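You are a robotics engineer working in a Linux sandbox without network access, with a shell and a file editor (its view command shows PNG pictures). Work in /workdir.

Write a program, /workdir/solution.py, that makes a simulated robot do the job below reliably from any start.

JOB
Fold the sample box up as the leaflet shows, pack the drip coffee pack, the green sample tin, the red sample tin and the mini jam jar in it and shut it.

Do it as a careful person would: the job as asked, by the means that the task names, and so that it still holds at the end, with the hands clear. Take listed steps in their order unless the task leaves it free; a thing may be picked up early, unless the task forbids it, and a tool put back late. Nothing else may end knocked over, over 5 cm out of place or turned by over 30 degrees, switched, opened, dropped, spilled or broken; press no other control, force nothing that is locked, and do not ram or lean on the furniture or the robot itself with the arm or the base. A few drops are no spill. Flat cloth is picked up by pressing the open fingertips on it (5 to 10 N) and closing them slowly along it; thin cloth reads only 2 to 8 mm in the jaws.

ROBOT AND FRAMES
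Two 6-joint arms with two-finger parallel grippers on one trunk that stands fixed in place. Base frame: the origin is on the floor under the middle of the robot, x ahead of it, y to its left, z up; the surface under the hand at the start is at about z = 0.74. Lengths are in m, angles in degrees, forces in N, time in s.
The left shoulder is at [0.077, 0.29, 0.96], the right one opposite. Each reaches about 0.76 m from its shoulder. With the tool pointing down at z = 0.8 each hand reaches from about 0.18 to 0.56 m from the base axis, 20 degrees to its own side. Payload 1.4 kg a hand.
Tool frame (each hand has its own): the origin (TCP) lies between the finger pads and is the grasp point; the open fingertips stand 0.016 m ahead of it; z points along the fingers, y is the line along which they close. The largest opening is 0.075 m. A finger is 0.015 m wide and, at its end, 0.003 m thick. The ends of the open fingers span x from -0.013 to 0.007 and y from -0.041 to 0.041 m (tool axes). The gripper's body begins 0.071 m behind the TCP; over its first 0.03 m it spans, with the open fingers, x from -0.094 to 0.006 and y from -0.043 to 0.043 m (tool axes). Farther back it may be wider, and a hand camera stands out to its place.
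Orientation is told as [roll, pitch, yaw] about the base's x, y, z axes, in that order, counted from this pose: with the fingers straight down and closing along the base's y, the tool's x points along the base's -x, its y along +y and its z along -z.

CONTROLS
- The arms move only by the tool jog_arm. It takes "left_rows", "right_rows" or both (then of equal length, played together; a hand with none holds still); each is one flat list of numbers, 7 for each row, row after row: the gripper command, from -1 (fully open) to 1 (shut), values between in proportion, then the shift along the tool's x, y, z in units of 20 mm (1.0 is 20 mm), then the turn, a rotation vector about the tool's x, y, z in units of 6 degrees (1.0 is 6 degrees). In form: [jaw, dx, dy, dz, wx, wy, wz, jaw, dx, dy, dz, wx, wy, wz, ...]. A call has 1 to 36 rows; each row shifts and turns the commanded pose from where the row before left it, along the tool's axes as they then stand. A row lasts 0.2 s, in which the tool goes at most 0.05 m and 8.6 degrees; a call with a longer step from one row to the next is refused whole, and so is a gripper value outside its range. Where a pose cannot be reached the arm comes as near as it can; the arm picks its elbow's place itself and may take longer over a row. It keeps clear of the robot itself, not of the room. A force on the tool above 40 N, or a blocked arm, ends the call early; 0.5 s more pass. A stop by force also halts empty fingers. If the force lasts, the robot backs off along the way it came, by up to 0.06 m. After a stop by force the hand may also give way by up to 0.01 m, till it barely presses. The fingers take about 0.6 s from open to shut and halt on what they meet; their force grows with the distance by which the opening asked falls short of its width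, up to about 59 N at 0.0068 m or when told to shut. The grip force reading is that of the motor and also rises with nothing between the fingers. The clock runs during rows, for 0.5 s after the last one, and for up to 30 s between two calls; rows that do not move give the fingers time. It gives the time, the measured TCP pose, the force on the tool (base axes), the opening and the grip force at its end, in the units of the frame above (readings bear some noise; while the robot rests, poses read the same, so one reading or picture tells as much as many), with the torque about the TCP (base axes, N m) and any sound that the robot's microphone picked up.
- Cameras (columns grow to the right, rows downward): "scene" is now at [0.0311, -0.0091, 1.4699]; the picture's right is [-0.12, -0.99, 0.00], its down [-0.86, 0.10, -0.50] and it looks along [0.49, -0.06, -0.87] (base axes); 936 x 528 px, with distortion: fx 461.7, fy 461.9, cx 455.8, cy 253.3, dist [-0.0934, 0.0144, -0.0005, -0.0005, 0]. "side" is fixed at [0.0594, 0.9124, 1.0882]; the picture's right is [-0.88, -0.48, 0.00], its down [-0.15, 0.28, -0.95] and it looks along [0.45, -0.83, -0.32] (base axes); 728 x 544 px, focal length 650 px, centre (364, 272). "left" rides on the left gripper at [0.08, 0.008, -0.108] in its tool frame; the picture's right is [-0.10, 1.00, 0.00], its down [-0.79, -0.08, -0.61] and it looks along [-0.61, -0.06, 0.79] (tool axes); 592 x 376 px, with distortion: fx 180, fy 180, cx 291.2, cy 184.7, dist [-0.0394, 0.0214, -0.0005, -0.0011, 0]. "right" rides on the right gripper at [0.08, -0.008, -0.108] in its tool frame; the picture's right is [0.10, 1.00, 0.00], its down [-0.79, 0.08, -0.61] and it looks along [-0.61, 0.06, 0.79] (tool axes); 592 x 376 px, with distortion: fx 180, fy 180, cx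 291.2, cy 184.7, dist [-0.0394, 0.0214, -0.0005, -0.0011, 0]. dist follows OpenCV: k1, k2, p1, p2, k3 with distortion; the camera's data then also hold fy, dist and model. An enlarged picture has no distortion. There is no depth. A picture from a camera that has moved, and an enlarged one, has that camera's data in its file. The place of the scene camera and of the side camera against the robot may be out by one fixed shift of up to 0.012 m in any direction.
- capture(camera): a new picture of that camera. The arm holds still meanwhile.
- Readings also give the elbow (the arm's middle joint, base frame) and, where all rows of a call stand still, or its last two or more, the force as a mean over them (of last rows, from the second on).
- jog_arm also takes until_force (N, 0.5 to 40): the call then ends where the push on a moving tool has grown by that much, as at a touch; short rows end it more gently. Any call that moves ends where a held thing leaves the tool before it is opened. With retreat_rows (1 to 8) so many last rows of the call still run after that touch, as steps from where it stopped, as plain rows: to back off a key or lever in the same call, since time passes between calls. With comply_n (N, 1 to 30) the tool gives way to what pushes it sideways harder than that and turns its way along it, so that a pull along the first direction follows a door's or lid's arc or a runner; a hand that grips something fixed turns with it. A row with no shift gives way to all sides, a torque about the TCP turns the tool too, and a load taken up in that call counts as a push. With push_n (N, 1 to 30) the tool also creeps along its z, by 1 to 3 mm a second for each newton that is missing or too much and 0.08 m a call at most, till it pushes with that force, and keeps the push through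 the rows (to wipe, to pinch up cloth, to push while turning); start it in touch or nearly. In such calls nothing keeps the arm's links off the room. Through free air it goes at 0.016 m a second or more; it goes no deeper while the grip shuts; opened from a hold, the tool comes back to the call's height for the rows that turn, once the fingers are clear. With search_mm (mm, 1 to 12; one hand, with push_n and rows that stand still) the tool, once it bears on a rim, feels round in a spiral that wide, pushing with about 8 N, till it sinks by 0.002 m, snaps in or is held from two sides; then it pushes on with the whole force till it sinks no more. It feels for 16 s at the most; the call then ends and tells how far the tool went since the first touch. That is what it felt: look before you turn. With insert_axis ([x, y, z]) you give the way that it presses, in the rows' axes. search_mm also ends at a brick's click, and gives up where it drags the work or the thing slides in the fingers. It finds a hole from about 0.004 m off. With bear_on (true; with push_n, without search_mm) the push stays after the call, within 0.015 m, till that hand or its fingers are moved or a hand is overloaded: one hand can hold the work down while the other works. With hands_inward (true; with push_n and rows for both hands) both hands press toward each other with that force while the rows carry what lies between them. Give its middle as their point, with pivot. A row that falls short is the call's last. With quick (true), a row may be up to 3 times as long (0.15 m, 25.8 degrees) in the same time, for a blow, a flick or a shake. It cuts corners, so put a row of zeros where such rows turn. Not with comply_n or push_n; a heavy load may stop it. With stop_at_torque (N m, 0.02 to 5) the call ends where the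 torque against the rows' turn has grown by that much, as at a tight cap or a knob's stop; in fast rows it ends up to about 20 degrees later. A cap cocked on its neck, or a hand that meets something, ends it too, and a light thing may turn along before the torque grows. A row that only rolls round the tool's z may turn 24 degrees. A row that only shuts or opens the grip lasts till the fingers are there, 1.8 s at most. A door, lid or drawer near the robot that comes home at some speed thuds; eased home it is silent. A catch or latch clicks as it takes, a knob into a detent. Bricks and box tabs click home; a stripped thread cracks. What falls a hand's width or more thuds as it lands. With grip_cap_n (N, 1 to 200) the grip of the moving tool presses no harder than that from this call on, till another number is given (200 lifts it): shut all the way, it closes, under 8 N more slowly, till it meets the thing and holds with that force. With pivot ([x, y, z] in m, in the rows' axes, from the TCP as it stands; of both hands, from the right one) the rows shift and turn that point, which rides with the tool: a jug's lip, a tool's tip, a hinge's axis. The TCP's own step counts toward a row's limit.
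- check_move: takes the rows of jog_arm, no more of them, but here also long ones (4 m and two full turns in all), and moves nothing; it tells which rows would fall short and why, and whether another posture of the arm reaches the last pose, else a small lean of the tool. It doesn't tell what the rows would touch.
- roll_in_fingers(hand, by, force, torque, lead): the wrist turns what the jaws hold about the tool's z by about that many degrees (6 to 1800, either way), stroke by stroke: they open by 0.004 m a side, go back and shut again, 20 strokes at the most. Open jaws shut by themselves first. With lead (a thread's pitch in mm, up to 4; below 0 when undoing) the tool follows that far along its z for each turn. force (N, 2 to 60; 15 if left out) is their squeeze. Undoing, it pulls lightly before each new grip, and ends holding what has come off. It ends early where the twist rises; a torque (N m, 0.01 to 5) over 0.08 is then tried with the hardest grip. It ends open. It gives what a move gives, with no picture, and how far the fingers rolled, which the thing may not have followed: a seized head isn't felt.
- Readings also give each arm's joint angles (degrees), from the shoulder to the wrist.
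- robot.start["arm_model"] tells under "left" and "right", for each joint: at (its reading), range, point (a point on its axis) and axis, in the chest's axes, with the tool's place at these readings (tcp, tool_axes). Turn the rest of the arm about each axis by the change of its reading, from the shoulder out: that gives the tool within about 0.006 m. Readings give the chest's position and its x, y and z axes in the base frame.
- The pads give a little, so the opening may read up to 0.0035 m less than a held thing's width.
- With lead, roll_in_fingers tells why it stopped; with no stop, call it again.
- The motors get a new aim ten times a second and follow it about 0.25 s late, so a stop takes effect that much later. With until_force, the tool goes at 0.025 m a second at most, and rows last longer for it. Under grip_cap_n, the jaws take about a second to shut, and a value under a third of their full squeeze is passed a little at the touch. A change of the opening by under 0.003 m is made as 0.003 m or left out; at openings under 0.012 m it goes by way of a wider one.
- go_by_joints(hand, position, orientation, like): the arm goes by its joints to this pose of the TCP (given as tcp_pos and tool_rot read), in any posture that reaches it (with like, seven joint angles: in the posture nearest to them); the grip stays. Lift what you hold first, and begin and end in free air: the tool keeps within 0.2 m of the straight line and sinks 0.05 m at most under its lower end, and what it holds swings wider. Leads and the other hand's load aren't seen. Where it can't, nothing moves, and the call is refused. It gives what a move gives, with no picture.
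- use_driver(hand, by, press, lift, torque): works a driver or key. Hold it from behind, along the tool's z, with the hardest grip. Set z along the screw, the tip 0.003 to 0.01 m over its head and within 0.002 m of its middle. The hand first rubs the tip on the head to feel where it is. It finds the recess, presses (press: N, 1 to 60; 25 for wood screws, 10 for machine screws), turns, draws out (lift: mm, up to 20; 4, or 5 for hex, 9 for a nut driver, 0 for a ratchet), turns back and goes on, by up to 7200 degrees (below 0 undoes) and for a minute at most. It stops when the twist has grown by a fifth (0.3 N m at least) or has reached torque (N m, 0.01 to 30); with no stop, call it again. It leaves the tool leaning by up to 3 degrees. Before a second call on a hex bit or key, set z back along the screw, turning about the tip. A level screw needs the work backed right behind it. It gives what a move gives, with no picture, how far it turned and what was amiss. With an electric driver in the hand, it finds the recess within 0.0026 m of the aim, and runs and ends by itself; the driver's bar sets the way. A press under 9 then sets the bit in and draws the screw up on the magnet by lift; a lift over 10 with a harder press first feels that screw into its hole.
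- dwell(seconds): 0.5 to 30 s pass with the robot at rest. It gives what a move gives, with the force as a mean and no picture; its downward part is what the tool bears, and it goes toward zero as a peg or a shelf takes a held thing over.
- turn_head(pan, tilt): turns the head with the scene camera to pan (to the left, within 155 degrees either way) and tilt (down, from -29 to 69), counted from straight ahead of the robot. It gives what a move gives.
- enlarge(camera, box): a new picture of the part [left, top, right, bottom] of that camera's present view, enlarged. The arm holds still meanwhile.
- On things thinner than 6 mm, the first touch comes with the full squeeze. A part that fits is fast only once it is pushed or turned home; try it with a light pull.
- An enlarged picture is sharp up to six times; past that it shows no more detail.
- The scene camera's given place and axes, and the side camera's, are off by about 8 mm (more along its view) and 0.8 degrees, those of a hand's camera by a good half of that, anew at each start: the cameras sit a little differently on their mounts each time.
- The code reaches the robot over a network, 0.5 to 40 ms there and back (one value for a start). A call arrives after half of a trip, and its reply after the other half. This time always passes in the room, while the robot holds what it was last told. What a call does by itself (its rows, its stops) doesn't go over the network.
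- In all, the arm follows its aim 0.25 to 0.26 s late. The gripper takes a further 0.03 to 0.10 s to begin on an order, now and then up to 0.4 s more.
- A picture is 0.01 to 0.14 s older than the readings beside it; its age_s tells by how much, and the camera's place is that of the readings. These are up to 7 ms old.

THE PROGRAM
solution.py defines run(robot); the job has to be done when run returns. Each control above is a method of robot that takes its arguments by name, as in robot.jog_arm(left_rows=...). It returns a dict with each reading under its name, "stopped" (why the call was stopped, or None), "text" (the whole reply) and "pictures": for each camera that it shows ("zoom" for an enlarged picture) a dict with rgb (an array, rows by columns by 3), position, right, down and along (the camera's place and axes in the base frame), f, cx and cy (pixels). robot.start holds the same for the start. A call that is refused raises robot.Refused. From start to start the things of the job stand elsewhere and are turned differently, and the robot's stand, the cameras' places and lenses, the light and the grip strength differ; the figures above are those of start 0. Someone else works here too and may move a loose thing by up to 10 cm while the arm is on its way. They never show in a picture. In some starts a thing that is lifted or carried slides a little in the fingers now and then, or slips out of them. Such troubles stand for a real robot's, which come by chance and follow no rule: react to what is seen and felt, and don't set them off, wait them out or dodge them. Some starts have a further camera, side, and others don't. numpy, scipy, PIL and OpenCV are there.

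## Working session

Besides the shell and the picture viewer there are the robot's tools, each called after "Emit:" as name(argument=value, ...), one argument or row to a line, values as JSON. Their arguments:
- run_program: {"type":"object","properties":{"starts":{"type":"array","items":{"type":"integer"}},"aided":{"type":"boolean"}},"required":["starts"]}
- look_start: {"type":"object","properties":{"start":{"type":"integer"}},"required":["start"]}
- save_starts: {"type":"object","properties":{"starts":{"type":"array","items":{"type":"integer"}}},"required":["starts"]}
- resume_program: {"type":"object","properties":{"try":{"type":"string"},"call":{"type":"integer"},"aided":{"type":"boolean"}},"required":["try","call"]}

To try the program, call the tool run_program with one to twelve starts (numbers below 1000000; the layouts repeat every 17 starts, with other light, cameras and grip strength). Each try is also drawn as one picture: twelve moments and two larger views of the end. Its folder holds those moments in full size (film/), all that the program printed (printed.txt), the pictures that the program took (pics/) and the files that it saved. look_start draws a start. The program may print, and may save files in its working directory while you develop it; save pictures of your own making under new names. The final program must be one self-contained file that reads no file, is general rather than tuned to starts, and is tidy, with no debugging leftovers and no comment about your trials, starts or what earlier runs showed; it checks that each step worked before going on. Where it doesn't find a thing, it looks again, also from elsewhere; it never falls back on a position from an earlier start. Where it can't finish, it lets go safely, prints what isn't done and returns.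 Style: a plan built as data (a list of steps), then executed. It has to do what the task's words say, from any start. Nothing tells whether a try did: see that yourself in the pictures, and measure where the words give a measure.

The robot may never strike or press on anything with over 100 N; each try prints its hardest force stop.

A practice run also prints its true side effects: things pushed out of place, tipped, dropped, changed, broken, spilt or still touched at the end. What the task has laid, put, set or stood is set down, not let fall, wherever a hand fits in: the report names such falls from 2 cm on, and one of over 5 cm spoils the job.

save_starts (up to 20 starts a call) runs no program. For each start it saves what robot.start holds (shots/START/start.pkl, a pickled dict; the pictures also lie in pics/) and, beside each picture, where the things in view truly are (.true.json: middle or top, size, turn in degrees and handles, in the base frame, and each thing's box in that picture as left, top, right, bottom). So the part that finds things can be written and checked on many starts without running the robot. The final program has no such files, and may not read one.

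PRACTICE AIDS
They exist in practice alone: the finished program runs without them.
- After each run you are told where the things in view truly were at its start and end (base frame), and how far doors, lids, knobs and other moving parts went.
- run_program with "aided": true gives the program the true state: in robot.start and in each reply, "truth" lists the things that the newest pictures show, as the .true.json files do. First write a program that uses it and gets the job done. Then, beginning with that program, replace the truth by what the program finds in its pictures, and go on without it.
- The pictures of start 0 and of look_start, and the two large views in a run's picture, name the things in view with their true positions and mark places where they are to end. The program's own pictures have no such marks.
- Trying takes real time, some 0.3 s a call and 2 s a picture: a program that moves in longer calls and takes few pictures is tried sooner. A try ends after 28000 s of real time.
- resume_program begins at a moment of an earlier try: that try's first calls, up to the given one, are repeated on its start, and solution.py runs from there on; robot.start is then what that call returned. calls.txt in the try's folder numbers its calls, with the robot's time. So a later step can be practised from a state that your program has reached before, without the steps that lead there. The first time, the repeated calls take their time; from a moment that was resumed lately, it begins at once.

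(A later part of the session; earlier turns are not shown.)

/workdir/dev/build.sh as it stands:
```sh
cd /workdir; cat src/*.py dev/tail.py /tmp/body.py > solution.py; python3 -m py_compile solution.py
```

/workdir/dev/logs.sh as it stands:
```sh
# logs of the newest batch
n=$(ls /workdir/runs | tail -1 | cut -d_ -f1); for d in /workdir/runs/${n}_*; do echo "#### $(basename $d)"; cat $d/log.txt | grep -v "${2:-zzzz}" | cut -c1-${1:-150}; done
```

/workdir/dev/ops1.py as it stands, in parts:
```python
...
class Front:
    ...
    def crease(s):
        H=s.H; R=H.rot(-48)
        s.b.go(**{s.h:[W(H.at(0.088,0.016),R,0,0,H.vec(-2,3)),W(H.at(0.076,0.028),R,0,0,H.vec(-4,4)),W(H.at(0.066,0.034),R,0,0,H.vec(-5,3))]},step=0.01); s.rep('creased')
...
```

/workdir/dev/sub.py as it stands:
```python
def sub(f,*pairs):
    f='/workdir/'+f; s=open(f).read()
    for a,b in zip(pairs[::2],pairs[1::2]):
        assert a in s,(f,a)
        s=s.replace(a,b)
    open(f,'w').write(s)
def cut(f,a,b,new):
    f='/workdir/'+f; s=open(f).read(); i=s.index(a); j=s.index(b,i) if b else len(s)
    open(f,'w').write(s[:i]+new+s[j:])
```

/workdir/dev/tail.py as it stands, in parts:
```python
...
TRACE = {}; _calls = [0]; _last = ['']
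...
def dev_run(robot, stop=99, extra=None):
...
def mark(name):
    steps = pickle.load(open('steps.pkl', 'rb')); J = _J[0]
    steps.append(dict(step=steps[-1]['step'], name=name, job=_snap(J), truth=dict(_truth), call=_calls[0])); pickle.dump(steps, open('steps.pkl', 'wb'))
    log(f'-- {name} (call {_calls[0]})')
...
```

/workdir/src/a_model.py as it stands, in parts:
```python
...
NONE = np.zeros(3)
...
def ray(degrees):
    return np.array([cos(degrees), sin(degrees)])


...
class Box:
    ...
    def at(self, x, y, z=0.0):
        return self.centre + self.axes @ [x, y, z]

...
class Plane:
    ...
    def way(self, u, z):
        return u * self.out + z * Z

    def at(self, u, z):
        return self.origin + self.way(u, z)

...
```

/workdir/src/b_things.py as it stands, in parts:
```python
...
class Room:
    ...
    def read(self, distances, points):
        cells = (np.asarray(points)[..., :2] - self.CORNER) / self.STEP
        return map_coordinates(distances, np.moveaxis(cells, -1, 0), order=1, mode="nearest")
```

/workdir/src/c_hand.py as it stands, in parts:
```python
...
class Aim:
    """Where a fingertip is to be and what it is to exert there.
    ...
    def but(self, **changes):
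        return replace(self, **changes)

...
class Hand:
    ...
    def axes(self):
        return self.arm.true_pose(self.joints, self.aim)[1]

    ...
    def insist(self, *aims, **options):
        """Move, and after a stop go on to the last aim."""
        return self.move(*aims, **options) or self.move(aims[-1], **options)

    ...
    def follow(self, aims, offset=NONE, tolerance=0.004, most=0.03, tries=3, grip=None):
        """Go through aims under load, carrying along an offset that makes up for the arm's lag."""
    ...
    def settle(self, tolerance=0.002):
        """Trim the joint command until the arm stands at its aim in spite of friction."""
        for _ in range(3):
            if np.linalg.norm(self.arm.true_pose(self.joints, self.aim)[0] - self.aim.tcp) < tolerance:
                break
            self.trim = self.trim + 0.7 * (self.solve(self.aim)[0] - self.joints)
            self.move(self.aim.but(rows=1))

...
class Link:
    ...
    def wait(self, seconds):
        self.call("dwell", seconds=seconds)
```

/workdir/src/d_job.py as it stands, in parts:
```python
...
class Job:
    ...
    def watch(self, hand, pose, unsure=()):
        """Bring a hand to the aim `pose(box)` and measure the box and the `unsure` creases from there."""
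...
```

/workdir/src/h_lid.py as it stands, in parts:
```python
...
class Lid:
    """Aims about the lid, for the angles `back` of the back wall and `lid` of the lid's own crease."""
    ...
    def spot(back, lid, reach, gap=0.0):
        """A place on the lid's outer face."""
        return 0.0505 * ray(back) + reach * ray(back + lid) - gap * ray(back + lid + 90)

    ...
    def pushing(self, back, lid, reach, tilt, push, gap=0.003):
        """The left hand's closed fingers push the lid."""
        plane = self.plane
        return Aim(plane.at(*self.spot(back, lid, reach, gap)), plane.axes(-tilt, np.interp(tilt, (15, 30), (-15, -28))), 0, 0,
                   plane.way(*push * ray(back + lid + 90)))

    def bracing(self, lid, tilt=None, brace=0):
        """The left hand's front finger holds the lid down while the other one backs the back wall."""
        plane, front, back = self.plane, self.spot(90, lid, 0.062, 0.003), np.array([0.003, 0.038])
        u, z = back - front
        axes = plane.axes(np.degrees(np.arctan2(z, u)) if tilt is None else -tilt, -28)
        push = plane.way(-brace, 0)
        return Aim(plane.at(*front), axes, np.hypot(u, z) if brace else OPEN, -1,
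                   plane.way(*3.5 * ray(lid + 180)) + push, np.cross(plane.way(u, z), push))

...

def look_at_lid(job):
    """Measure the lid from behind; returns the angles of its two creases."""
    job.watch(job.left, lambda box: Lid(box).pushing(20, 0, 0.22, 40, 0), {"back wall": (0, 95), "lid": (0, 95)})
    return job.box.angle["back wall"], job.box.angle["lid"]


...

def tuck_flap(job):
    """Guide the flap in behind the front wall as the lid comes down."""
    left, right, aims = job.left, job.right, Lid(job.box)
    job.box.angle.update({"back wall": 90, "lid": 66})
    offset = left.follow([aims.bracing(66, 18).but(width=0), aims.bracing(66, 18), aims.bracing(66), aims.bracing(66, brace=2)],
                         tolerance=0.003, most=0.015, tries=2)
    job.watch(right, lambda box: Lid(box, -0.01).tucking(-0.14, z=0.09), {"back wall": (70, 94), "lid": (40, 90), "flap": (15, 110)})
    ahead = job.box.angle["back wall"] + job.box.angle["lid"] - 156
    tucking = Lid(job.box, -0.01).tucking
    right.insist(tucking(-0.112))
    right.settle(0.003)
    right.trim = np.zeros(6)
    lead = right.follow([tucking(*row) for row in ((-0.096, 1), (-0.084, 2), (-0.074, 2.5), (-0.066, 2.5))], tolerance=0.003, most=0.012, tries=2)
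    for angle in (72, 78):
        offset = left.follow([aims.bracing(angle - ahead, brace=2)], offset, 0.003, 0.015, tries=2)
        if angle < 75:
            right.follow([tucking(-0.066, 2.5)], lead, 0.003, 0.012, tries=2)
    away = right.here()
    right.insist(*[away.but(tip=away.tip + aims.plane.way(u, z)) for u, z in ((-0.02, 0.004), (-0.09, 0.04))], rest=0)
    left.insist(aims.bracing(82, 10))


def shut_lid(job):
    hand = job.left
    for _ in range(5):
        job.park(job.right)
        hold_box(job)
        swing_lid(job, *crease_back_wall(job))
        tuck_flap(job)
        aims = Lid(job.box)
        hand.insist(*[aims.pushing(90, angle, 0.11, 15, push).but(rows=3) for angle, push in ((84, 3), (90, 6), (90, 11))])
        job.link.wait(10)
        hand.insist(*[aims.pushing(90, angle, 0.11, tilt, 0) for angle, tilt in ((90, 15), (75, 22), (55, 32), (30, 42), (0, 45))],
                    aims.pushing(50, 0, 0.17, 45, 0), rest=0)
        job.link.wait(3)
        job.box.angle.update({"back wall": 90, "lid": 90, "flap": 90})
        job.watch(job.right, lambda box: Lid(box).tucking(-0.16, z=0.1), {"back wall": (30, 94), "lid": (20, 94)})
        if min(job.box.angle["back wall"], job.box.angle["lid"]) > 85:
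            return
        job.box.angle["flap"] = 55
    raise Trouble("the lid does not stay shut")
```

Emit:
resume_program(
  try="112_start3",
  call=715,
  aided=true,
)

```text
start 3: the program ran to its end; ended at 1216 s after 208 calls; force stops 0; side effects: sb box lid is still touched; picture: runs/114_start3/film.png
truly, at the start (base frame, m): sample box middle [0.406, 0.128, 0.741], turned 39.0 degrees; drip coffee pack middle [0.535, -0.156, 0.754], turned 20.0 degrees; sample box inside top [0.405, 0.13, 0.743], turned 39.0 degrees; sample tin middle [0.346, -0.12, 0.754], turned -13.0 degrees; sample tin middle [0.267, -0.307, 0.754], turned 89.0 degrees; mini jam jar middle [0.428, -0.258, 0.757], turned -130.0 degrees; sample box left side middle [0.319, 0.059, 0.741], turned to 0.0 degrees (shut 90.0, open 0.0); sample box left back ear middle [0.254, 0.14, 0.741], turned to 0.0 degrees (shut 90.0, open 0.0); sample box left front ear middle [0.385, -0.023, 0.741], turned to -0.0 degrees (shut 90.0, open 0.0); sample box back wall middle [0.341, 0.21, 0.741], turned to -0.0 degrees (shut 90.0, open 0.0); sample box left lid wing middle [0.198, 0.226, 0.741], turned to 0.0 degrees (shut 90.0, open 0.0); sample box front wall middle [0.471, 0.047, 0.741], turned to -0.0 degrees (shut 90.0, open 0.0); sample box wall top middle [0.489, 0.025, 0.741], turned to -0.0 degrees (shut 90.0, open 0.0); sample box inner wall middle [0.507, 0.003, 0.741], turned to 0.0 degrees (shut 90.0, open 0.0); sample box lid middle [0.279, 0.287, 0.741], turned to 0.0 degrees (shut 90.0, open 0.0); sample box right side middle [0.493, 0.198, 0.741], turned to 0.0 degrees (shut 90.0, open 0.0)
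truly, at the end (base frame, m): sample box middle [0.415, -0.315, 0.741], turned 8.0 degrees; drip coffee pack middle [0.376, -0.287, 0.757], turned 6.0 degrees; sample box inside top [0.415, -0.313, 0.743], turned 8.0 degrees; sample tin middle [0.38, -0.338, 0.758], turned 8.0 degrees; sample tin middle [0.453, -0.326, 0.758], turned 141.0 degrees; mini jam jar middle [0.453, -0.271, 0.76], turned -76.0 degrees; sample box wall top middle [0.425, -0.39, 0.792], turned to 80.5 degrees (shut 90.0, open 0.0); sample box inner wall middle [0.425, -0.387, 0.768], turned to 98.5 degrees (shut 90.0, open 0.0); sample box front wall middle [0.426, -0.394, 0.767], turned to 89.5 degrees (shut 90.0, open 0.0); sample box back wall middle [0.403, -0.225, 0.764], turned to 62.9 degrees (shut 90.0, open 0.0); sample box left front ear middle [0.368, -0.398, 0.767], turned to 89.6 degrees (shut 90.0, open 0.0); sample box left back ear middle [0.347, -0.251, 0.767], turned to 95.3 degrees (shut 90.0, open 0.0); sample box lid middle [0.406, -0.249, 0.851], turned to 55.1 degrees (shut 90.0, open 0.0); sample box right back ear middle [0.463, -0.235, 0.767], turned to 95.7 degrees (shut 90.0, open 0.0); sample box left side middle [0.329, -0.327, 0.767], turned to 89.4 degrees (shut 90.0, open 0.0); sample box left lid wing middle [0.325, -0.278, 0.845], turned to 85.0 degrees (shut 90.0, open 0.0)
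truly, parts that move: sample box left side turns from 90 (shut) to 0 (open) degrees: 0 at the start, 0 to 89.5 on the way, 89.4 at the end; sample box left back ear turns from 90 (shut) to 0 (open) degrees: 0 at the start, 0 to 108.5 on the way, 95.3 at the end; sample box left front ear turns from 90 (shut) to 0 (open) degrees: -0 at the start, -0 to 89.6 on the way, 89.6 at the end; sample box back wall turns from 90 (shut) to 0 (open) degrees: -0 at the start, -0 to 90.7 on the way, 62.9 at the end; sample box left lid wing turns from 90 (shut) to 0 (open) degrees: 0 at the start, 0 to 87.8 on the way, 85 at the end; sample box front wall turns from 90 (shut) to 0 (open) degrees: -0 at the start, -0 to 89.5 on the way, 89.5 at the end; sample box wall top turns from 90 (shut) to 0 (open) degrees: -0 at the start, -0 to 80.5 on the way, 80.5 at the end; sample box inner wall turns from 90 (shut) to 0 (open) degrees: 0 at the start, 0 to 98.6 on the way, 98.5 at the end
```

```bash
cd /workdir && sh dev/logs.sh 200 | sed -n '/^[0-9]* -- /,$p' | sed 's/  */ /g'
```

```text
1009 -- tuck_flap (call 750)
1010 l tuck_f [16 79] w0 g42 [ 4 -7] 0 B=90 Lid=70 Fl=47
1011 l tuck_f [22 77] w0 g42 [ 4 -7] 0 B=90 Lid=69 Fl=47
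1012 l tuck_f [95 54] [24 78] w75 g0 [ 2 -16] 0 B=88 Lid=67 Fl=47
1014 l tuck_f [90 34] [28 76] w75 g0 [ 2 -16] 0 B=88 Lid=66 Fl=47
1014 l tuck_f [88 33] [26 76] w75 g0 [ 2 -16] 0 B=88 Lid=66 Fl=47
1016 l tuck_f [78 35] [19 77] w72 g0 [ 0 -21] 0 B=91 Lid=62 Fl=47
1016 l tuck_f [79 36] [21 78] w72 g0 [ 0 -21] 0 B=91 Lid=60 Fl=47
1018 fit [ -4.7 -16.8] 2 err [-5. 4.] -0.2 B=89/91 Lid=62/60 Fl=18/47 (0.7s)
1020 r tuck_f [-113 61] w0 g43 [ 5 -4] 0 B=91 Lid=60 Fl=47
1021 r tuck_f [-92 64] w0 g42 [ 5 -4] 0 B=91 Lid=60 Fl=49
1022 r tuck_f [-93 61] w0 g42 [ 5 -4] 0 B=91 Lid=60 Fl=49
1022 r tuck_f [-88 58] w0 g42 [ 5 -4] 0 B=91 Lid=58 Fl=59
1023 r tuck_f [-86 60] w0 g42 [ 5 -4] 0 B=91 Lid=57 Fl=62
1024 r tuck_f [-77 57] w0 g42 [ 5 -4] 0 B=91 Lid=55 Fl=78
1024 r tuck_f [-76 58] w0 g42 [ 5 -4] 0 B=91 Lid=54 Fl=80
1025 r tuck_f [-71 57] w0 g43 [ 5 -5] 0 B=91 Lid=53 Fl=90
1026 r tuck_f [-66 60] w0 g42 [ 5 -5] 0 B=91 Lid=52 Fl=96
1027 l tuck_f [98 47] [38 80] w69 g0 [ 8 -7] 0 B=91 Lid=55 Fl=100
1028 l tuck_f [96 44] [35 76] w69 g0 [ 8 -7] 0 B=91 Lid=60 Fl=104
1028 r tuck_f [-65 59] w0 g42 [ 8 -7] 0 B=91 Lid=60 Fl=106
1029 l tuck_f [92 45] [30 74] w69 g1 [ 12 -13] 0 B=91 Lid=64 Fl=112
1030 l tuck_f [93 45] [31 74] w69 g1 [ 12 -13] 0 B=91 Lid=64 Fl=112
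1032 r tuck_f [-155 98] w0 g42 [ 12 -12] 0 B=91 Lid=77 Fl=62
1033 l tuck_f [107 47] [34 61] w75 g0 [ 11 -13] 0 B=91 Lid=82 Fl=58
1035 l shut_l [-1 47] [-45 58] w45 g10 [ -6 -79] 0 B=91 Lid=86 Fl=34
1049 l shut_l [221 167] w0 g0 [ -6 -88] 0 B=91 Lid=74 Fl=51
1054 fit [-10.6 -89. ] 5 err [-4.5 -2. ] -0.2 B=84/91 Lid=75/72 Fl=90/53 (1.5s)
1057 fit [-1.1 4.7] -0 err [-5.6 2.7] -0.2 B=45/91 Lid=69/50 Fl=90/53 (2.6s)
1063 fit [1.9 1.5] -0 err [-3.7 4.3] -0.3 Lid=68/50 (0.5s)
1068 fit [-0.5 -1.5] 0 err [-4.2 2.8] -0.3 B=44/49 Lid=55/50 (0.9s)
1072 l swing_ [146 157] w0 g0 [ 4 -3] 0 B=49 Lid=50 Fl=53
1073 l swing_ [ 64 101] w0 g0 [ 5 -4] 0 B=66 Lid=59 Fl=53
1079 l swing_ [ 58 124] w0 g0 [ 5 -4] 0 B=68 Lid=58 Fl=53
1080 l swing_ [ 60 128] w0 g0 [ 5 -4] 0 B=68 Lid=58 Fl=53
1081 l swing_ [ 51 165] w0 g0 [ 5 -4] 0 B=68 Lid=57 Fl=53
1081 l swing_ [ 48 172] w0 g0 [ 5 -4] 0 B=68 Lid=57 Fl=53
1082 l swing_ [ 28 167] w0 g0 [ 5 -4] 0 B=68 Lid=60 Fl=53
1083 l swing_ [ 19 166] w0 g0 [ 11 -12] 0 B=68 Lid=60 Fl=53
1084 l swing_ [ 13 165] w0 g0 [ 13 -15] 0 B=68 Lid=60 Fl=53
1089 r swing_ [-143 91] w0 g42 [ 12 -16] 0 B=68 Lid=58 Fl=53
1090 l swing_ [-14 141] w0 g0 [ 1 -54] 0 B=68 Lid=58 Fl=53
1091 l swing_ [ -4 129] w0 g0 [ 1 -54] 0 B=68 Lid=58 Fl=53
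1092 l swing_ [ -8 121] w0 g0 [ 3 -63] 0 B=68 Lid=58 Fl=53
1092 l swing_ [ -9 115] w0 g0 [ 4 -68] 0 B=69 Lid=58 Fl=53
1093 l swing_ [-10 98] w0 g0 [ 8 -81] 0 B=68 Lid=58 Fl=53
1094 l swing_ [-6 92] w0 g0 [ 8 -81] 0 B=68 Lid=58 Fl=53
1094 -- tuck_flap (call 816)
1095 l tuck_f [26 69] w0 g0 [ 8 -81] 0 B=54 Lid=55 Fl=53
1096 l tuck_f [25 75] w0 g0 [ 8 -81] 0 B=55 Lid=54 Fl=53
1096 l tuck_f [96 54] [25 75] w74 g0 [ 8 -82] 0 B=54 Lid=54 Fl=53
1097 l tuck_f [96 56] [24 77] w74 g0 [ 8 -82] 0 B=54 Lid=53 Fl=53
1098 l tuck_f [87 40] [24 80] w74 g0 [ 8 -82] 0 B=55 Lid=53 Fl=53
1100 l tuck_f [77 43] [18 83] w71 g0 [ 8 -82] 0 B=58 Lid=53 Fl=53
1100 l tuck_f [78 41] [19 82] w71 g0 [ 8 -82] 0 B=59 Lid=53 Fl=53
1102 fit [ 2.5 -78.2] 1 err [-5.7 3.6] 0.1 B=63/59 Lid=49/53 Fl=76/53 (2.5s)
1107 fit [-0.1 -1.3] -0 err [-5.8 2.3] -0.0 B=67/58 Lid=43/53 Fl=78/53 (0.8s)
1109 r tuck_f [-114 62] w0 g42 [ 6 -2] 0 B=58 Lid=53 Fl=53
1110 r tuck_f [-111 59] w0 g43 [ 6 -2] 0 B=58 Lid=53 Fl=53
1110 r tuck_f [-94 61] w0 g42 [ 6 -2] 0 B=58 Lid=53 Fl=53
1111 r tuck_f [-79 63] w0 g42 [ 6 -2] 0 B=58 Lid=53 Fl=53
1112 r tuck_f [-80 61] w0 g42 [ 6 -2] 0 B=58 Lid=53 Fl=53
1112 r tuck_f [-74 62] w0 g43 [ 6 -2] 0 B=58 Lid=53 Fl=53
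1113 r tuck_f [-64 61] w0 g42 [ 6 -2] 0 B=58 Lid=53 Fl=53
1116 l tuck_f [170 39] [112 25] w60 g0 [ 7 -12] 0 B=61 Lid=61 Fl=53
1116 l tuck_f [162 38] [104 24] w60 g0 [ 7 -19] 0 B=61 Lid=61 Fl=53
1117 r tuck_f [-65 60] w0 g42 [ 7 -19] 0 B=61 Lid=61 Fl=53
1118 l tuck_f [163 43] [107 22] w60 g0 [ 10 -24] 0 B=62 Lid=61 Fl=53
1118 l tuck_f [161 42] [105 22] w60 g0 [ 10 -26] 0 B=62 Lid=61 Fl=53
1120 r tuck_f [-156 97] w0 g42 [ 10 -26] 0 B=62 Lid=61 Fl=53
1121 l tuck_f [181 36] [106 45] w75 g0 [ 10 -36] 0 B=52 Lid=52 Fl=53
1124 l shut_l [19 6] [-10 9] w29 g0 [ 26 -135] 0 B=53 Lid=52 Fl=59
1139 l shut_l [221 165] w0 g9 [ 26 -135] 0 B=52 Lid=52 Fl=59
1143 fit FAILED [0.396 -0.244 y9 t0 L=89 R=89 LFe=90 RFe=90 LBe=95 RBe=96 F=90 T=80 I=98 B=52 Lid=52 Fl=59 LW=85 RW=86]
1146 fit FAILED [0.396 -0.244 y9 t0 L=89 R=89 LFe=90 RFe=90 LBe=95 RBe=96 F=90 T=80 I=98 B=52 Lid=52 Fl=59 LW=85 RW=86]
1150 fit [ 21.9 -125.5] 14 err [-3.9 9.7] -0.8 B=57/52 Lid=52/52 Fl=87/59 (1.3s)
1153 fit [-1.5 -5.9] 0 err [-5.4 3.8] -0.3 B=54/52 Lid=52/52 Fl=83/59 (2.4s)
1159 fit FAILED [0.397 -0.244 y8 t0 L=89 R=89 LFe=90 RFe=90 LBe=95 RBe=96 F=90 T=80 I=98 B=44 Lid=47 Fl=61 LW=85 RW=86]
1161 fit FAILED [0.397 -0.244 y8 t0 L=89 R=89 LFe=90 RFe=90 LBe=95 RBe=96 F=90 T=80 I=98 B=44 Lid=47 Fl=61 LW=85 RW=86]
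1162 fit [-3.1 11.5] -0 err [-9.5 15.3] 0.3 B=51/44 (0.4s)
1165 fit [ 3.3 -9.2] 0 err [-6.2 6.1] 0.6 (0.1s)
1170 fit [ 0.8 -1.3] -0 err [-5.4 4.9] 0.2 B=46/44 Lid=46/47 (0.8s)
1173 l swing_ [162 153] w0 g9 [ 5 -5] 0 B=44 Lid=47 Fl=61
1175 l swing_ [ 61 102] w0 g9 [ 5 -5] 0 B=70 Lid=57 Fl=61
1180 l swing_ [ 59 124] w0 g9 [ 5 -5] 0 B=65 Lid=57 Fl=61
1181 l swing_ [ 60 126] w0 g9 [ 5 -5] 0 B=64 Lid=57 Fl=61
1182 l swing_ [ 51 168] w0 g9 [ 5 -5] 0 B=64 Lid=57 Fl=61
1183 l swing_ [ 48 172] w0 g9 [ 5 -5] 0 B=64 Lid=57 Fl=61
1184 l swing_ [ 27 170] w0 g9 [ 5 -5] 0 B=64 Lid=60 Fl=61
1185 l swing_ [ 16 168] w0 g10 [ 12 -12] 0 B=64 Lid=60 Fl=61
1186 l swing_ [ 14 168] w0 g10 [ 12 -12] 0 B=64 Lid=60 Fl=61
1191 r swing_ [-142 93] w0 g42 [ 12 -13] 0 B=68 Lid=58 Fl=61
1192 l swing_ [-14 145] w0 g9 [ 11 -52] 0 B=68 Lid=58 Fl=61
1193 l swing_ [ -6 136] w0 g10 [ 11 -52] 0 B=68 Lid=58 Fl=61
1194 l swing_ [ -9 124] w0 g10 [ 15 -62] 0 B=69 Lid=58 Fl=61
1195 l swing_ [ -9 123] w0 g9 [ 15 -62] 0 B=69 Lid=58 Fl=61
1196 l swing_ [-15 113] w0 g10 [ 22 -73] 0 B=69 Lid=57 Fl=61
1196 l swing_ [ -7 102] w0 g10 [ 22 -73] 0 B=69 Lid=58 Fl=61
1196 -- tuck_flap (call 900)
1197 l tuck_f [28 64] w0 g10 [ 22 -73] 0 B=62 Lid=60 Fl=61
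1198 l tuck_f [26 75] w0 g10 [ 22 -73] 0 B=58 Lid=54 Fl=61
1199 l tuck_f [96 51] [24 71] w74 g0 [ 23 -75] 0 B=59 Lid=56 Fl=61
1200 l tuck_f [98 51] [26 70] w74 g0 [ 23 -75] 0 B=58 Lid=55 Fl=61
1201 l tuck_f [92 29] [28 66] w74 g0 [ 23 -76] 0 B=59 Lid=56 Fl=61
1201 l tuck_f [91 28] [27 66] w74 g0 [ 23 -76] 0 B=59 Lid=56 Fl=61
1202 l tuck_f [74 39] [14 78] w71 g0 [ 23 -76] 0 B=66 Lid=55 Fl=61
1203 l tuck_f [77 38] [17 77] w72 g0 [ 23 -76] 0 B=63 Lid=55 Fl=61
1205 fit [ 18.3 -72.3] -0 err [-5.1 3.6] 0.1 F=82/90 B=66/63 Lid=52/55 Fl=66/61 (1.7s)
1208 fit [-0.6 -1.1] -0 err [-5.7 2.6] 0.1 F=81/90 B=64/63 Lid=55/55 Fl=59/61 (0.9s)
1210 r tuck_f [-117 63] w0 g42 [ 6 -3] 0 B=63 Lid=55 Fl=61
1211 r tuck_f [-110 58] w0 g42 [ 6 -3] 0 B=63 Lid=55 Fl=61
1212 r tuck_f [-91 58] w0 g43 [ 6 -3] 0 B=63 Lid=55 Fl=61
1213 r tuck_f [-92 59] w0 g42 [ 6 -3] 0 B=63 Lid=55 Fl=61
1214 r tuck_f [-82 61] w0 g42 [ 6 -3] 0 B=63 Lid=55 Fl=61
1214 r tuck_f [-70 61] w0 g43 [ 6 -3] 0 B=63 Lid=55 Fl=61
1215 r tuck_f [-73 62] w0 g43 [ 6 -3] 0 B=63 Lid=55 Fl=61
1216 r tuck_f [-65 59] w0 g42 [ 6 -3] 0 B=63 Lid=55 Fl=61
1216 FAILED Trouble('the left hand cannot reach [0.399, -0.219, 0.79]') [('shut_lid', 1789), ('g', 1955), ('tuck_flap', 1775), ('follow', 859), ('insist', 812), ('move', 788)] [0.415 -0.315 y8 t0 L=89
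```

```bash
cd /workdir && python3 - <<'EOF'
exec(open('/workdir/dev/sub.py').read())
cut('src/h_lid.py','    def bracing(self','def look_at_lid','''    def tucking(self, y, tilt=12, push=0, z=0.06):
        """The back of the right hand's closed fingers meets the flap's edge."""
        return Aim(self.plane.at(y - 0.079, z), self.plane.axes(tilt, -15), 0, 0, self.plane.way(push, 0))


''')
cut('src/h_lid.py','def tuck_flap','def shut_lid','''def look_at_flap(job):
    """Measure the lid and its flap from beside the front wall."""
    job.watch(job.right, lambda box: Lid(box, -0.01).tucking(-0.14, 25, z=0.075), {"lid": (40, 92), "flap": (15, 110)})
    return job.box.angle["lid"], job.box.angle["flap"]


def tuck_flap(job):
    """Guide the flap in behind the front wall as the lid comes down."""
    left, right, offset = job.left, job.right, NONE

    def lower(angle, push):
        return left.follow([Lid(job.box).pushing(90, angle, 0.07, 35, push)], offset, 0.003, 0.015, tries=2)

    job.box.angle.update({"back wall": 90, "lid": 63})
    for _ in range(1):
        offset = lower(63, 3)
        look_at_flap(job)
        offset = lower(64, 3.5)
        tucking = Lid(job.box, -0.01).tucking
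        right.insist(tucking(-0.112))
        right.settle(0.003)
        right.trim = np.zeros(6)
        lead = right.follow([tucking(*row) for row in ((-0.096, 12, 1), (-0.084, 15, 2), (-0.073, 22, 2.5), (-0.063, 30, 2.5))],
                            tolerance=0.003, most=0.012, tries=2)
        for angle, tilt in ((70, 36), (76, 45), (81, 0)):
            offset = lower(angle, 5.5)
            if tilt:
                lead = right.follow([tucking(-0.063, tilt, 2.5)], lead, 0.003, 0.012, tries=2)
        right.insist(tucking(-0.085, 45), tucking(-0.13, 35, z=0.07), rest=0)
        job.box.angle["lid"] = 81
        look_at_flap(job)


''')
EOF
cat > /tmp/body.py <<'EOF'
TRACE['shut the lid']=('B Lid Fl',[1,2])
def extra(job):
    tuck_flap(job); mark('tucked')
    hand=job.left; aims = Lid(job.box)
    hand.insist(*[aims.pushing(90, angle, 0.11, 15, push).but(rows=3) for angle, push in ((84, 3), (90, 6), (90, 11))])
    job.link.wait(10)
    hand.insist(*[aims.pushing(90, angle, 0.11, tilt, 0) for angle, tilt in ((90, 15), (78, 22))])
    look_at_flap(job); job.link.wait(10); look_at_flap(job)
def run(robot): dev_run(robot,0,extra)
EOF
sh dev/build.sh
```

```text
(no output)
```

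Emit:
resume_program(
  try="114_start3",
  call=750,
  aided=true,
)

```text
start 3: the program ran to its end; ended at 1064 s after 44 calls; force stops 0; side effects: sb box lid is still touched; picture: runs/115_start3/film.png
truly, at the start (base frame, m): sample box middle [0.406, 0.128, 0.741], turned 39.0 degrees; drip coffee pack middle [0.535, -0.156, 0.754], turned 20.0 degrees; sample box inside top [0.405, 0.13, 0.743], turned 39.0 degrees; sample tin middle [0.346, -0.12, 0.754], turned -13.0 degrees; sample tin middle [0.267, -0.307, 0.754], turned 89.0 degrees; mini jam jar middle [0.428, -0.258, 0.757], turned -130.0 degrees; sample box left side middle [0.319, 0.059, 0.741], turned to 0.0 degrees (shut 90.0, open 0.0); sample box left back ear middle [0.254, 0.14, 0.741], turned to 0.0 degrees (shut 90.0, open 0.0); sample box left front ear middle [0.385, -0.023, 0.741], turned to -0.0 degrees (shut 90.0, open 0.0); sample box back wall middle [0.341, 0.21, 0.741], turned to -0.0 degrees (shut 90.0, open 0.0); sample box left lid wing middle [0.198, 0.226, 0.741], turned to 0.0 degrees (shut 90.0, open 0.0); sample box front wall middle [0.471, 0.047, 0.741], turned to -0.0 degrees (shut 90.0, open 0.0); sample box wall top middle [0.489, 0.025, 0.741], turned to -0.0 degrees (shut 90.0, open 0.0); sample box inner wall middle [0.507, 0.003, 0.741], turned to 0.0 degrees (shut 90.0, open 0.0); sample box lid middle [0.279, 0.287, 0.741], turned to 0.0 degrees (shut 90.0, open 0.0); sample box right side middle [0.493, 0.198, 0.741], turned to 0.0 degrees (shut 90.0, open 0.0)
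truly, at the end (base frame, m): sample box middle [0.378, 0.012, 0.741], turned -15.0 degrees; drip coffee pack middle [0.353, 0.049, 0.757], turned -15.0 degrees; sample box inside top [0.378, 0.013, 0.743], turned -15.0 degrees; sample tin middle [0.336, -0.009, 0.758], turned -13.0 degrees; sample tin middle [0.405, -0.024, 0.758], turned 120.0 degrees; mini jam jar middle [0.427, 0.035, 0.76], turned -99.0 degrees; sample box lid middle [0.381, 0.022, 0.812], turned to 77.6 degrees (shut 90.0, open 0.0); sample box lid flap middle [0.357, -0.063, 0.821], turned to 49.3 degrees (shut 90.0, open 0.0); sample box left lid wing middle [0.299, 0.036, 0.794], turned to 87.6 degrees (shut 90.0, open 0.0); sample box wall top middle [0.358, -0.062, 0.792], turned to 80.6 degrees (shut 90.0, open 0.0); sample box back wall middle [0.399, 0.089, 0.767], turned to 86.5 degrees (shut 90.0, open 0.0); sample box front wall middle [0.357, -0.065, 0.767], turned to 89.5 degrees (shut 90.0, open 0.0); sample box left back ear middle [0.341, 0.1, 0.767], turned to 90.4 degrees (shut 90.0, open 0.0); sample box inner wall middle [0.359, -0.058, 0.768], turned to 98.5 degrees (shut 90.0, open 0.0); sample box left side middle [0.294, 0.035, 0.767], turned to 89.4 degrees (shut 90.0, open 0.0); sample box right lid wing middle [0.458, -0.008, 0.794], turned to 89.3 degrees (shut 90.0, open 0.0)
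truly, parts that move: sample box left side turns from 90 (shut) to 0 (open) degrees: 0 at the start, 0 to 89.5 on the way, 89.4 at the end; sample box left back ear turns from 90 (shut) to 0 (open) degrees: 0 at the start, 0 to 94.7 on the way, 90.4 at the end; sample box left front ear turns from 90 (shut) to 0 (open) degrees: -0 at the start, -0 to 89.6 on the way, 89.6 at the end; sample box back wall turns from 90 (shut) to 0 (open) degrees: -0 at the start, -0 to 90.7 on the way, 86.5 at the end; sample box left lid wing turns from 90 (shut) to 0 (open) degrees: 0 at the start, 0 to 87.8 on the way, 87.6 at the end; sample box front wall turns from 90 (shut) to 0 (open) degrees: -0 at the start, -0 to 90.3 on the way, 89.5 at the end; sample box wall top turns from 90 (shut) to 0 (open) degrees: -0 at the start, -0 to 80.6 on the way, 80.6 at the end; sample box inner wall turns from 90 (shut) to 0 (open) degrees: 0 at the start, 0 to 98.6 on the way, 98.5 at the end
```

```bash
cd /workdir && sh dev/logs.sh 200 | sed -n '4,70p' | sed 's/  */ /g'
```

```text
1010 l lower [12 85] w0 g42 [ 4 -7] 0 B=91 Lid=65 Fl=47
1011 l lower [17 83] w0 g42 [ 4 -7] 0 B=91 Lid=65 Fl=47
1012 fit [-0.8 -3.2] 0 err [-5. 3.5] -0.4 Lid=64/64 Fl=50/47 (0.8s)
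1014 l lower [18 81] w0 g42 [ 5 -4] 0 B=91 Lid=66 Fl=47
1015 l lower [18 81] w0 g42 [ 5 -4] 0 B=91 Lid=66 Fl=47
1016 r tuck_f [-114 60] w0 g42 [ 5 -4] 0 B=91 Lid=66 Fl=47
1017 r tuck_f [-97 59] w0 g42 [ 5 -4] 0 B=91 Lid=66 Fl=53
1018 r tuck_f [-93 56] w0 g42 [ 5 -4] 0 B=90 Lid=66 Fl=63
1018 r tuck_f [-87 57] w0 g42 [ 5 -4] 0 B=90 Lid=66 Fl=72
1019 r tuck_f [-76 56] w0 g42 [ 6 -2] 0 B=91 Lid=66 Fl=86
1020 r tuck_f [-75 57] w0 g42 [ 6 -2] 0 B=91 Lid=66 Fl=86
1021 r tuck_f [-67 58] w0 g42 [ 7 -3] 0 B=91 Lid=64 Fl=94
1022 r tuck_f [-66 58] w0 g42 [ 8 -3] 0 B=90 Lid=64 Fl=96
1023 l lower [20 83] w0 g42 [ 8 -3] 0 B=91 Lid=64 Fl=96
1024 l lower [16 83] w0 g42 [11 -8] 0 B=91 Lid=63 Fl=100
1024 r tuck_f [-62 56] w0 g42 [11 -8] 0 B=91 Lid=65 Fl=103
1025 r tuck_f [-64 55] w0 g42 [11 -8] 0 B=91 Lid=65 Fl=102
1026 l lower [11 81] w0 g42 [ 14 -13] 0 B=91 Lid=66 Fl=103
1026 l lower [ 9 80] w0 g42 [ 15 -15] 0 B=91 Lid=68 Fl=103
1027 r tuck_f [-69 51] w0 g42 [ 15 -15] 0 B=91 Lid=68 Fl=100
1028 r tuck_f [-69 51] w0 g43 [ 15 -15] 0 B=91 Lid=68 Fl=100
1029 l lower [ 8 79] w0 g42 [ 15 -15] 0 B=91 Lid=68 Fl=99
1030 l lower [ 9 79] w0 g43 [ 15 -15] 0 B=91 Lid=68 Fl=99
1031 r tuck_f [-131 67] w0 g42 [ 3 -18] 0 B=90 Lid=86 Fl=42
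1032 fit [ -1.4 -12.2] -5 err [-4.4 5.4] -0.2 Lid=85/86 Fl=42/42 (0.7s)
1032 -- tucked (call 779)
1036 l extra [-24 58] w0 g42 [ -3 -44] 0 B=90 Lid=86 Fl=32
1048 l extra [-28 76] w0 g42 [ -3 -44] 0 B=89 Lid=78 Fl=49
1048 fit [ -7.3 -39. ] 4 err [-4.7 5.4] -0.1 Lid=76/78 Fl=51/49 (0.7s)
1052 fit [ 0.1 -2.2] -0 err [-4.6 3.2] -0.3 Lid=77/78 Fl=54/49 (0.8s)
1064 fit [0. 0.9] 0 err [-4.6 4.1] -0.3 Lid=77/78 Fl=51/49 (0.8s)
```

```bash
cd /workdir && python3 - <<'EOF'
exec(open('/workdir/dev/sub.py').read())
cut('src/h_lid.py','    def tucking(self','def look_at_lid','''    def tucking(self, lid, way, reach, tilt, push=0):
        """The right hand's closed fingers meet the flap; `way` and `reach` are counted from its crease."""
        plane = self.plane
        return Aim(plane.at(*self.spot(90, lid, 0.1483) + reach * ray(way) - (0.004, 0)), plane.axes(tilt, -15), 0, 0, plane.way(push, 0))


''')
cut('src/h_lid.py','def look_at_flap','def shut_lid','''def look_at_flap(job):
    """Measure the lid and its flap from beside the front wall."""
    job.watch(job.right, lambda box: Lid(box, -0.01).tucking(66, 205, 0.085, 25), {"lid": (40, 92), "flap": (15, 110)})
    return job.box.angle["lid"], job.box.angle["flap"]


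def tuck_flap(job):
    """Guide the flap in behind the front wall as the lid comes down."""
    left, right, offset = job.left, job.right, NONE

    def lower(angle, push):
        return left.follow([Lid(job.box).pushing(90, angle, 0.097, 30, push)], offset, 0.003, 0.015, tries=2)

    job.box.angle.update({"back wall": 90, "lid": 66})
    for _ in range(1):
        offset = lower(66, 2.5)
        lid, _ = look_at_flap(job)
        tucking = Lid(job.box, -0.01).tucking
        right.insist(tucking(lid, 218, 0.066, 12))
        right.settle(0.003)
        right.trim = np.zeros(6)
        sweep = [(230, 0.056, 12, 1), (240, 0.046, 12, 2), (252, 0.036, 15, 2.5), (266, 0.031, 22, 2.8), (268, 0.031, 42, 2.8)]
        lead = right.follow([tucking(lid, *row) for row in sweep], tolerance=0.003, most=0.012, tries=2)
        for angle, reach in ((70, 0.034), (74, 0.029), (78, 0.02), (81, 0)):
            offset = lower(angle + 66 - lid, 3.5)
            if reach:
                lead = right.follow([tucking(angle, 272, reach, 48, 2.8)], lead, 0.003, 0.012, tries=2)
        right.insist(tucking(78, 215, 0.028, 48), tucking(78, 180, 0.07, 35), rest=0)
        job.box.angle["lid"] = 81
        look_at_flap(job)


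''')
sub('src/h_lid.py','Lid(box).tucking(-0.16, z=0.1)','Lid(box).tucking(66, 205, 0.085, 25)')
EOF
sed -i 's/angle, 0.11,/angle, 0.097,/g' /tmp/body.py; sh dev/build.sh
```

```text
(no output)
```

Emit:
resume_program(
  try="114_start3",
  call=750,
  aided=true,
)

```text
start 3: the program ran to its end; ended at 1064 s after 42 calls; force stops 0; side effects: sb box lid is still touched; picture: runs/116_start3/film.png
truly, at the start (base frame, m): sample box middle [0.406, 0.128, 0.741], turned 39.0 degrees; drip coffee pack middle [0.535, -0.156, 0.754], turned 20.0 degrees; sample box inside top [0.405, 0.13, 0.743], turned 39.0 degrees; sample tin middle [0.346, -0.12, 0.754], turned -13.0 degrees; sample tin middle [0.267, -0.307, 0.754], turned 89.0 degrees; mini jam jar middle [0.428, -0.258, 0.757], turned -130.0 degrees; sample box left side middle [0.319, 0.059, 0.741], turned to 0.0 degrees (shut 90.0, open 0.0); sample box left back ear middle [0.254, 0.14, 0.741], turned to 0.0 degrees (shut 90.0, open 0.0); sample box left front ear middle [0.385, -0.023, 0.741], turned to -0.0 degrees (shut 90.0, open 0.0); sample box back wall middle [0.341, 0.21, 0.741], turned to -0.0 degrees (shut 90.0, open 0.0); sample box left lid wing middle [0.198, 0.226, 0.741], turned to 0.0 degrees (shut 90.0, open 0.0); sample box front wall middle [0.471, 0.047, 0.741], turned to -0.0 degrees (shut 90.0, open 0.0); sample box wall top middle [0.489, 0.025, 0.741], turned to -0.0 degrees (shut 90.0, open 0.0); sample box inner wall middle [0.507, 0.003, 0.741], turned to 0.0 degrees (shut 90.0, open 0.0); sample box lid middle [0.279, 0.287, 0.741], turned to 0.0 degrees (shut 90.0, open 0.0); sample box right side middle [0.493, 0.198, 0.741], turned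 to 0.0 degrees (shut 90.0, open 0.0)
truly, at the end (base frame, m): sample box middle [0.392, 0.033, 0.741], turned -16.0 degrees; drip coffee pack middle [0.368, 0.072, 0.757], turned -16.0 degrees; sample tin middle [0.351, 0.015, 0.758], turned -14.0 degrees; sample box lid middle [0.394, 0.04, 0.806], turned to 80.4 degrees (shut 90.0, open 0.0); sample box lid flap middle [0.368, -0.048, 0.813], turned to 31.4 degrees (shut 90.0, open 0.0); sample box left lid wing middle [0.312, 0.056, 0.787], turned to 87.7 degrees (shut 90.0, open 0.0); sample box wall top middle [0.371, -0.04, 0.792], turned to 80.5 degrees (shut 90.0, open 0.0); sample box front wall middle [0.37, -0.043, 0.767], turned to 89.5 degrees (shut 90.0, open 0.0); sample box left side middle [0.308, 0.057, 0.767], turned to 89.4 degrees (shut 90.0, open 0.0); sample box inner wall middle [0.372, -0.037, 0.768], turned to 98.5 degrees (shut 90.0, open 0.0); sample box back wall middle [0.414, 0.109, 0.767], turned to 88.6 degrees (shut 90.0, open 0.0); sample box left back ear middle [0.356, 0.122, 0.767], turned to 90.1 degrees (shut 90.0, open 0.0); box leaflet middle [0.718, 0.124, 0.873], turned -94.0 degrees
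truly, parts that move: sample box left side turns from 90 (shut) to 0 (open) degrees: 0 at the start, 0 to 89.5 on the way, 89.4 at the end; sample box left back ear turns from 90 (shut) to 0 (open) degrees: 0 at the start, 0 to 94.3 on the way, 90.1 at the end; sample box left front ear turns from 90 (shut) to 0 (open) degrees: -0 at the start, -0 to -0 on the way, -0 at the end; sample box back wall turns from 90 (shut) to 0 (open) degrees: -0 at the start, -0 to 90.7 on the way, 88.6 at the end; sample box left lid wing turns from 90 (shut) to 0 (open) degrees: 0 at the start, 0 to 87.8 on the way, 87.7 at the end; sample box front wall turns from 90 (shut) to 0 (open) degrees: -0 at the start, -0 to 89.5 on the way, 89.5 at the end; sample box wall top turns from 90 (shut) to 0 (open) degrees: -0 at the start, -0 to 80.5 on the way, 80.5 at the end; sample box inner wall turns from 90 (shut) to 0 (open) degrees: 0 at the start, 0 to 98.6 on the way, 98.5 at the end
```

```bash
cd /workdir && sh dev/logs.sh 200 | sed -n '4,70p' | sed 's/  */ /g; s/w0 g4.//'
```

```text
1010 l lower [-9 92]  [ 4 -7] 0 B=91 Lid=66 Fl=47
1012 fit [-2.4 -3.9] 0 err [-6.7 2.9] -0.4 Lid=68/66 Fl=46/47 (0.7s)
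1013 r tuck_f [-116 67]  [ 7 -3] 0 B=91 Lid=67 Fl=47
1014 r tuck_f [-96 65]  [ 7 -3] 0 B=91 Lid=67 Fl=51
1015 r tuck_f [-93 60]  [ 7 -3] 0 B=90 Lid=67 Fl=61
1016 r tuck_f [-95 63]  [ 7 -3] 0 B=90 Lid=67 Fl=58
1017 r tuck_f [-85 66]  [ 7 -3] 0 B=86 Lid=68 Fl=66
1018 r tuck_f [-87 68]  [ 7 -3] 0 B=86 Lid=68 Fl=63
1018 r tuck_f [-80 64]  [ 7 -3] 0 B=86 Lid=68 Fl=71
1019 r tuck_f [-80 63]  [ 7 -3] 0 B=86 Lid=68 Fl=71
1020 r tuck_f [-69 61]  [ 7 -3] 0 B=86 Lid=68 Fl=77
1021 r tuck_f [-69 62]  [ 7 -3] 0 B=86 Lid=68 Fl=77
1022 l lower [-1 95]  [ 7 -3] 0 B=86 Lid=68 Fl=77
1022 l lower [-7 94]  [10 -6] 0 B=91 Lid=64 Fl=80
1023 r tuck_f [-67 56]  [10 -6] 0 B=91 Lid=64 Fl=87
1024 r tuck_f [-66 56]  [10 -6] 0 B=91 Lid=64 Fl=87
1025 l lower [-14 94]  [ 15 -15] 0 B=91 Lid=65 Fl=91
1025 l lower [-15 92]  [ 15 -15] 0 B=91 Lid=66 Fl=88
1026 r tuck_f [-72 51]  [ 15 -15] 0 B=91 Lid=66 Fl=88
1027 r tuck_f [-72 52]  [ 15 -15] 0 B=91 Lid=66 Fl=88
1028 l lower [-15 91]  [ 15 -15] 0 B=91 Lid=66 Fl=88
1028 l lower [-15 91]  [ 15 -15] 0 B=91 Lid=66 Fl=88
1029 r tuck_f [-73 52]  [ 15 -15] 0 B=91 Lid=66 Fl=87
1030 r tuck_f [-74 52]  [ 14 -16] 0 B=91 Lid=66 Fl=86
1030 l lower [-16 91]  [ 14 -16] 0 B=91 Lid=66 Fl=86
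1031 l lower [-15 91]  [ 14 -16] 0 B=91 Lid=66 Fl=86
1032 r tuck_f [-141 79]  [ 8 -26] 0 B=90 Lid=85 Fl=45
1034 fit [ 2.9 -18.6] -6 err [-4.7 7.3] 0.4 Lid=87/85 Fl=19/45 (2.3s)
1034 -- tucked (call 782)
1039 l extra [-13 58]  [ 9 -16] 0 B=90 Lid=87 Fl=24
1051 l extra [-15 72]  [ 9 -16] 0 B=89 Lid=80 Fl=31
1052 fit [ 4.1 -11.5] 5 err [-4.6 4.8] -0.1 Lid=81/80 Fl=24/31 (0.6s)
1064 fit [ 1.7 -0.7] -0 err [-2.9 4.1] -0.2 Lid=81/80 Fl=30/31 (0.6s)
```

```bash
cd /workdir && python3 - <<'EOF'
exec(open('/workdir/dev/sub.py').read())
cut('src/h_lid.py','    def tucking(self','def look_at_lid','''    def tucking(self, lid, way, reach, push=0):
        """The right hand's closed fingers meet the flap's face; `way` and `reach` are counted from its crease."""
        plane = self.plane
        return Aim(plane.at(*self.spot(90, lid, 0.1483) + reach * ray(way) - 0.003 * ray(way + 90)), plane.axes(50, -10), 0, 0,
                   plane.way(push, 0))


''')
cut('src/h_lid.py','        right.insist(tucking(lid, 218','        job.box.angle["lid"] = 81','''        right.insist(tucking(lid, 165, 0.04), tucking(lid, 185, 0.029))
        right.settle(0.003)
        right.trim = np.zeros(6)
        sweep = [(205, 0.029, 0.5), (225, 0.028, 2), (240, 0.026, 3), (255, 0.024, 3.3), (270, 0.023, 3.5)]
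        lead = right.follow([tucking(lid, *row) for row in sweep], tolerance=0.003, most=0.012, tries=2)
        for angle in (70, 74, 78, 81):
            offset = lower(angle + 66 - lid, 3.5)
            if angle < 80:
                lead = right.follow([tucking(angle, 275, 0.026, 3.5)], lead, 0.003, 0.012, tries=2)
        right.insist(tucking(78, 215, 0.028), tucking(78, 180, 0.07), rest=0)
''')
sub('src/h_lid.py','Lid(box).tucking(66, 205, 0.085, 25)','Lid(box).tucking(66, 180, 0.07)','Lid(box, -0.01).tucking(66, 205, 0.085, 25)','Lid(box, -0.01).tucking(66, 180, 0.07)')
EOF
sh dev/build.sh
```

```text
(no output)
```

Emit:
resume_program(
  try="114_start3",
  call=750,
  aided=true,
)

```text
start 3: the program ran to its end; ended at 1058 s after 38 calls; force stops 0; side effects: sb box lid is still touched; picture: runs/117_start3/film.png
truly, at the start (base frame, m): sample box middle [0.406, 0.128, 0.741], turned 39.0 degrees; drip coffee pack middle [0.535, -0.156, 0.754], turned 20.0 degrees; sample box inside top [0.405, 0.13, 0.743], turned 39.0 degrees; sample tin middle [0.346, -0.12, 0.754], turned -13.0 degrees; sample tin middle [0.267, -0.307, 0.754], turned 89.0 degrees; mini jam jar middle [0.428, -0.258, 0.757], turned -130.0 degrees; sample box left side middle [0.319, 0.059, 0.741], turned to 0.0 degrees (shut 90.0, open 0.0); sample box left back ear middle [0.254, 0.14, 0.741], turned to 0.0 degrees (shut 90.0, open 0.0); sample box left front ear middle [0.385, -0.023, 0.741], turned to -0.0 degrees (shut 90.0, open 0.0); sample box back wall middle [0.341, 0.21, 0.741], turned to -0.0 degrees (shut 90.0, open 0.0); sample box left lid wing middle [0.198, 0.226, 0.741], turned to 0.0 degrees (shut 90.0, open 0.0); sample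 box front wall middle [0.471, 0.047, 0.741], turned to -0.0 degrees (shut 90.0, open 0.0); sample box wall top middle [0.489, 0.025, 0.741], turned to -0.0 degrees (shut 90.0, open 0.0); sample box inner wall middle [0.507, 0.003, 0.741], turned to 0.0 degrees (shut 90.0, open 0.0); sample box lid middle [0.279, 0.287, 0.741], turned to 0.0 degrees (shut 90.0, open 0.0); sample box right side middle [0.493, 0.198, 0.741], turned to 0.0 degrees (shut 90.0, open 0.0)
truly, at the end (base frame, m): sample box middle [0.391, 0.076, 0.741], turned -16.0 degrees; drip coffee pack middle [0.367, 0.115, 0.757], turned -16.0 degrees; sample tin middle [0.35, 0.058, 0.758], turned -14.0 degrees; sample box lid middle [0.393, 0.085, 0.804], turned to 83.3 degrees (shut 90.0, open 0.0); sample box lid flap middle [0.368, -0.004, 0.812], turned to 24.3 degrees (shut 90.0, open 0.0); sample box wall top middle [0.37, 0.003, 0.792], turned to 80.5 degrees (shut 90.0, open 0.0); sample box left lid wing middle [0.312, 0.101, 0.786], turned to 87.7 degrees (shut 90.0, open 0.0); sample box inner wall middle [0.371, 0.007, 0.768], turned to 98.6 degrees (shut 90.0, open 0.0); sample box front wall middle [0.369, 0.0, 0.767], turned to 89.5 degrees (shut 90.0, open 0.0); sample box left side middle [0.307, 0.1, 0.767], turned to 89.4 degrees (shut 90.0, open 0.0); sample box back wall middle [0.412, 0.154, 0.767], turned to 86.6 degrees (shut 90.0, open 0.0); sample box left back ear middle [0.355, 0.165, 0.767], turned to 89.4 degrees (shut 90.0, open 0.0); box leaflet middle [0.718, 0.124, 0.873], turned -94.0 degrees
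truly, parts that move: sample box left side turns from 90 (shut) to 0 (open) degrees: 0 at the start, 0 to 89.5 on the way, 89.4 at the end; sample box left back ear turns from 90 (shut) to 0 (open) degrees: 0 at the start, 0 to 94.3 on the way, 89.4 at the end; sample box left front ear turns from 90 (shut) to 0 (open) degrees: -0 at the start, -0 to -0 on the way, -0 at the end; sample box back wall turns from 90 (shut) to 0 (open) degrees: -0 at the start, -0 to 90.6 on the way, 86.6 at the end; sample box left lid wing turns from 90 (shut) to 0 (open) degrees: 0 at the start, 0 to 87.8 on the way, 87.7 at the end; sample box front wall turns from 90 (shut) to 0 (open) degrees: -0 at the start, -0 to 89.5 on the way, 89.5 at the end; sample box wall top turns from 90 (shut) to 0 (open) degrees: -0 at the start, -0 to 80.5 on the way, 80.5 at the end; sample box inner wall turns from 90 (shut) to 0 (open) degrees: 0 at the start, 0 to 98.6 on the way, 98.6 at the end
```

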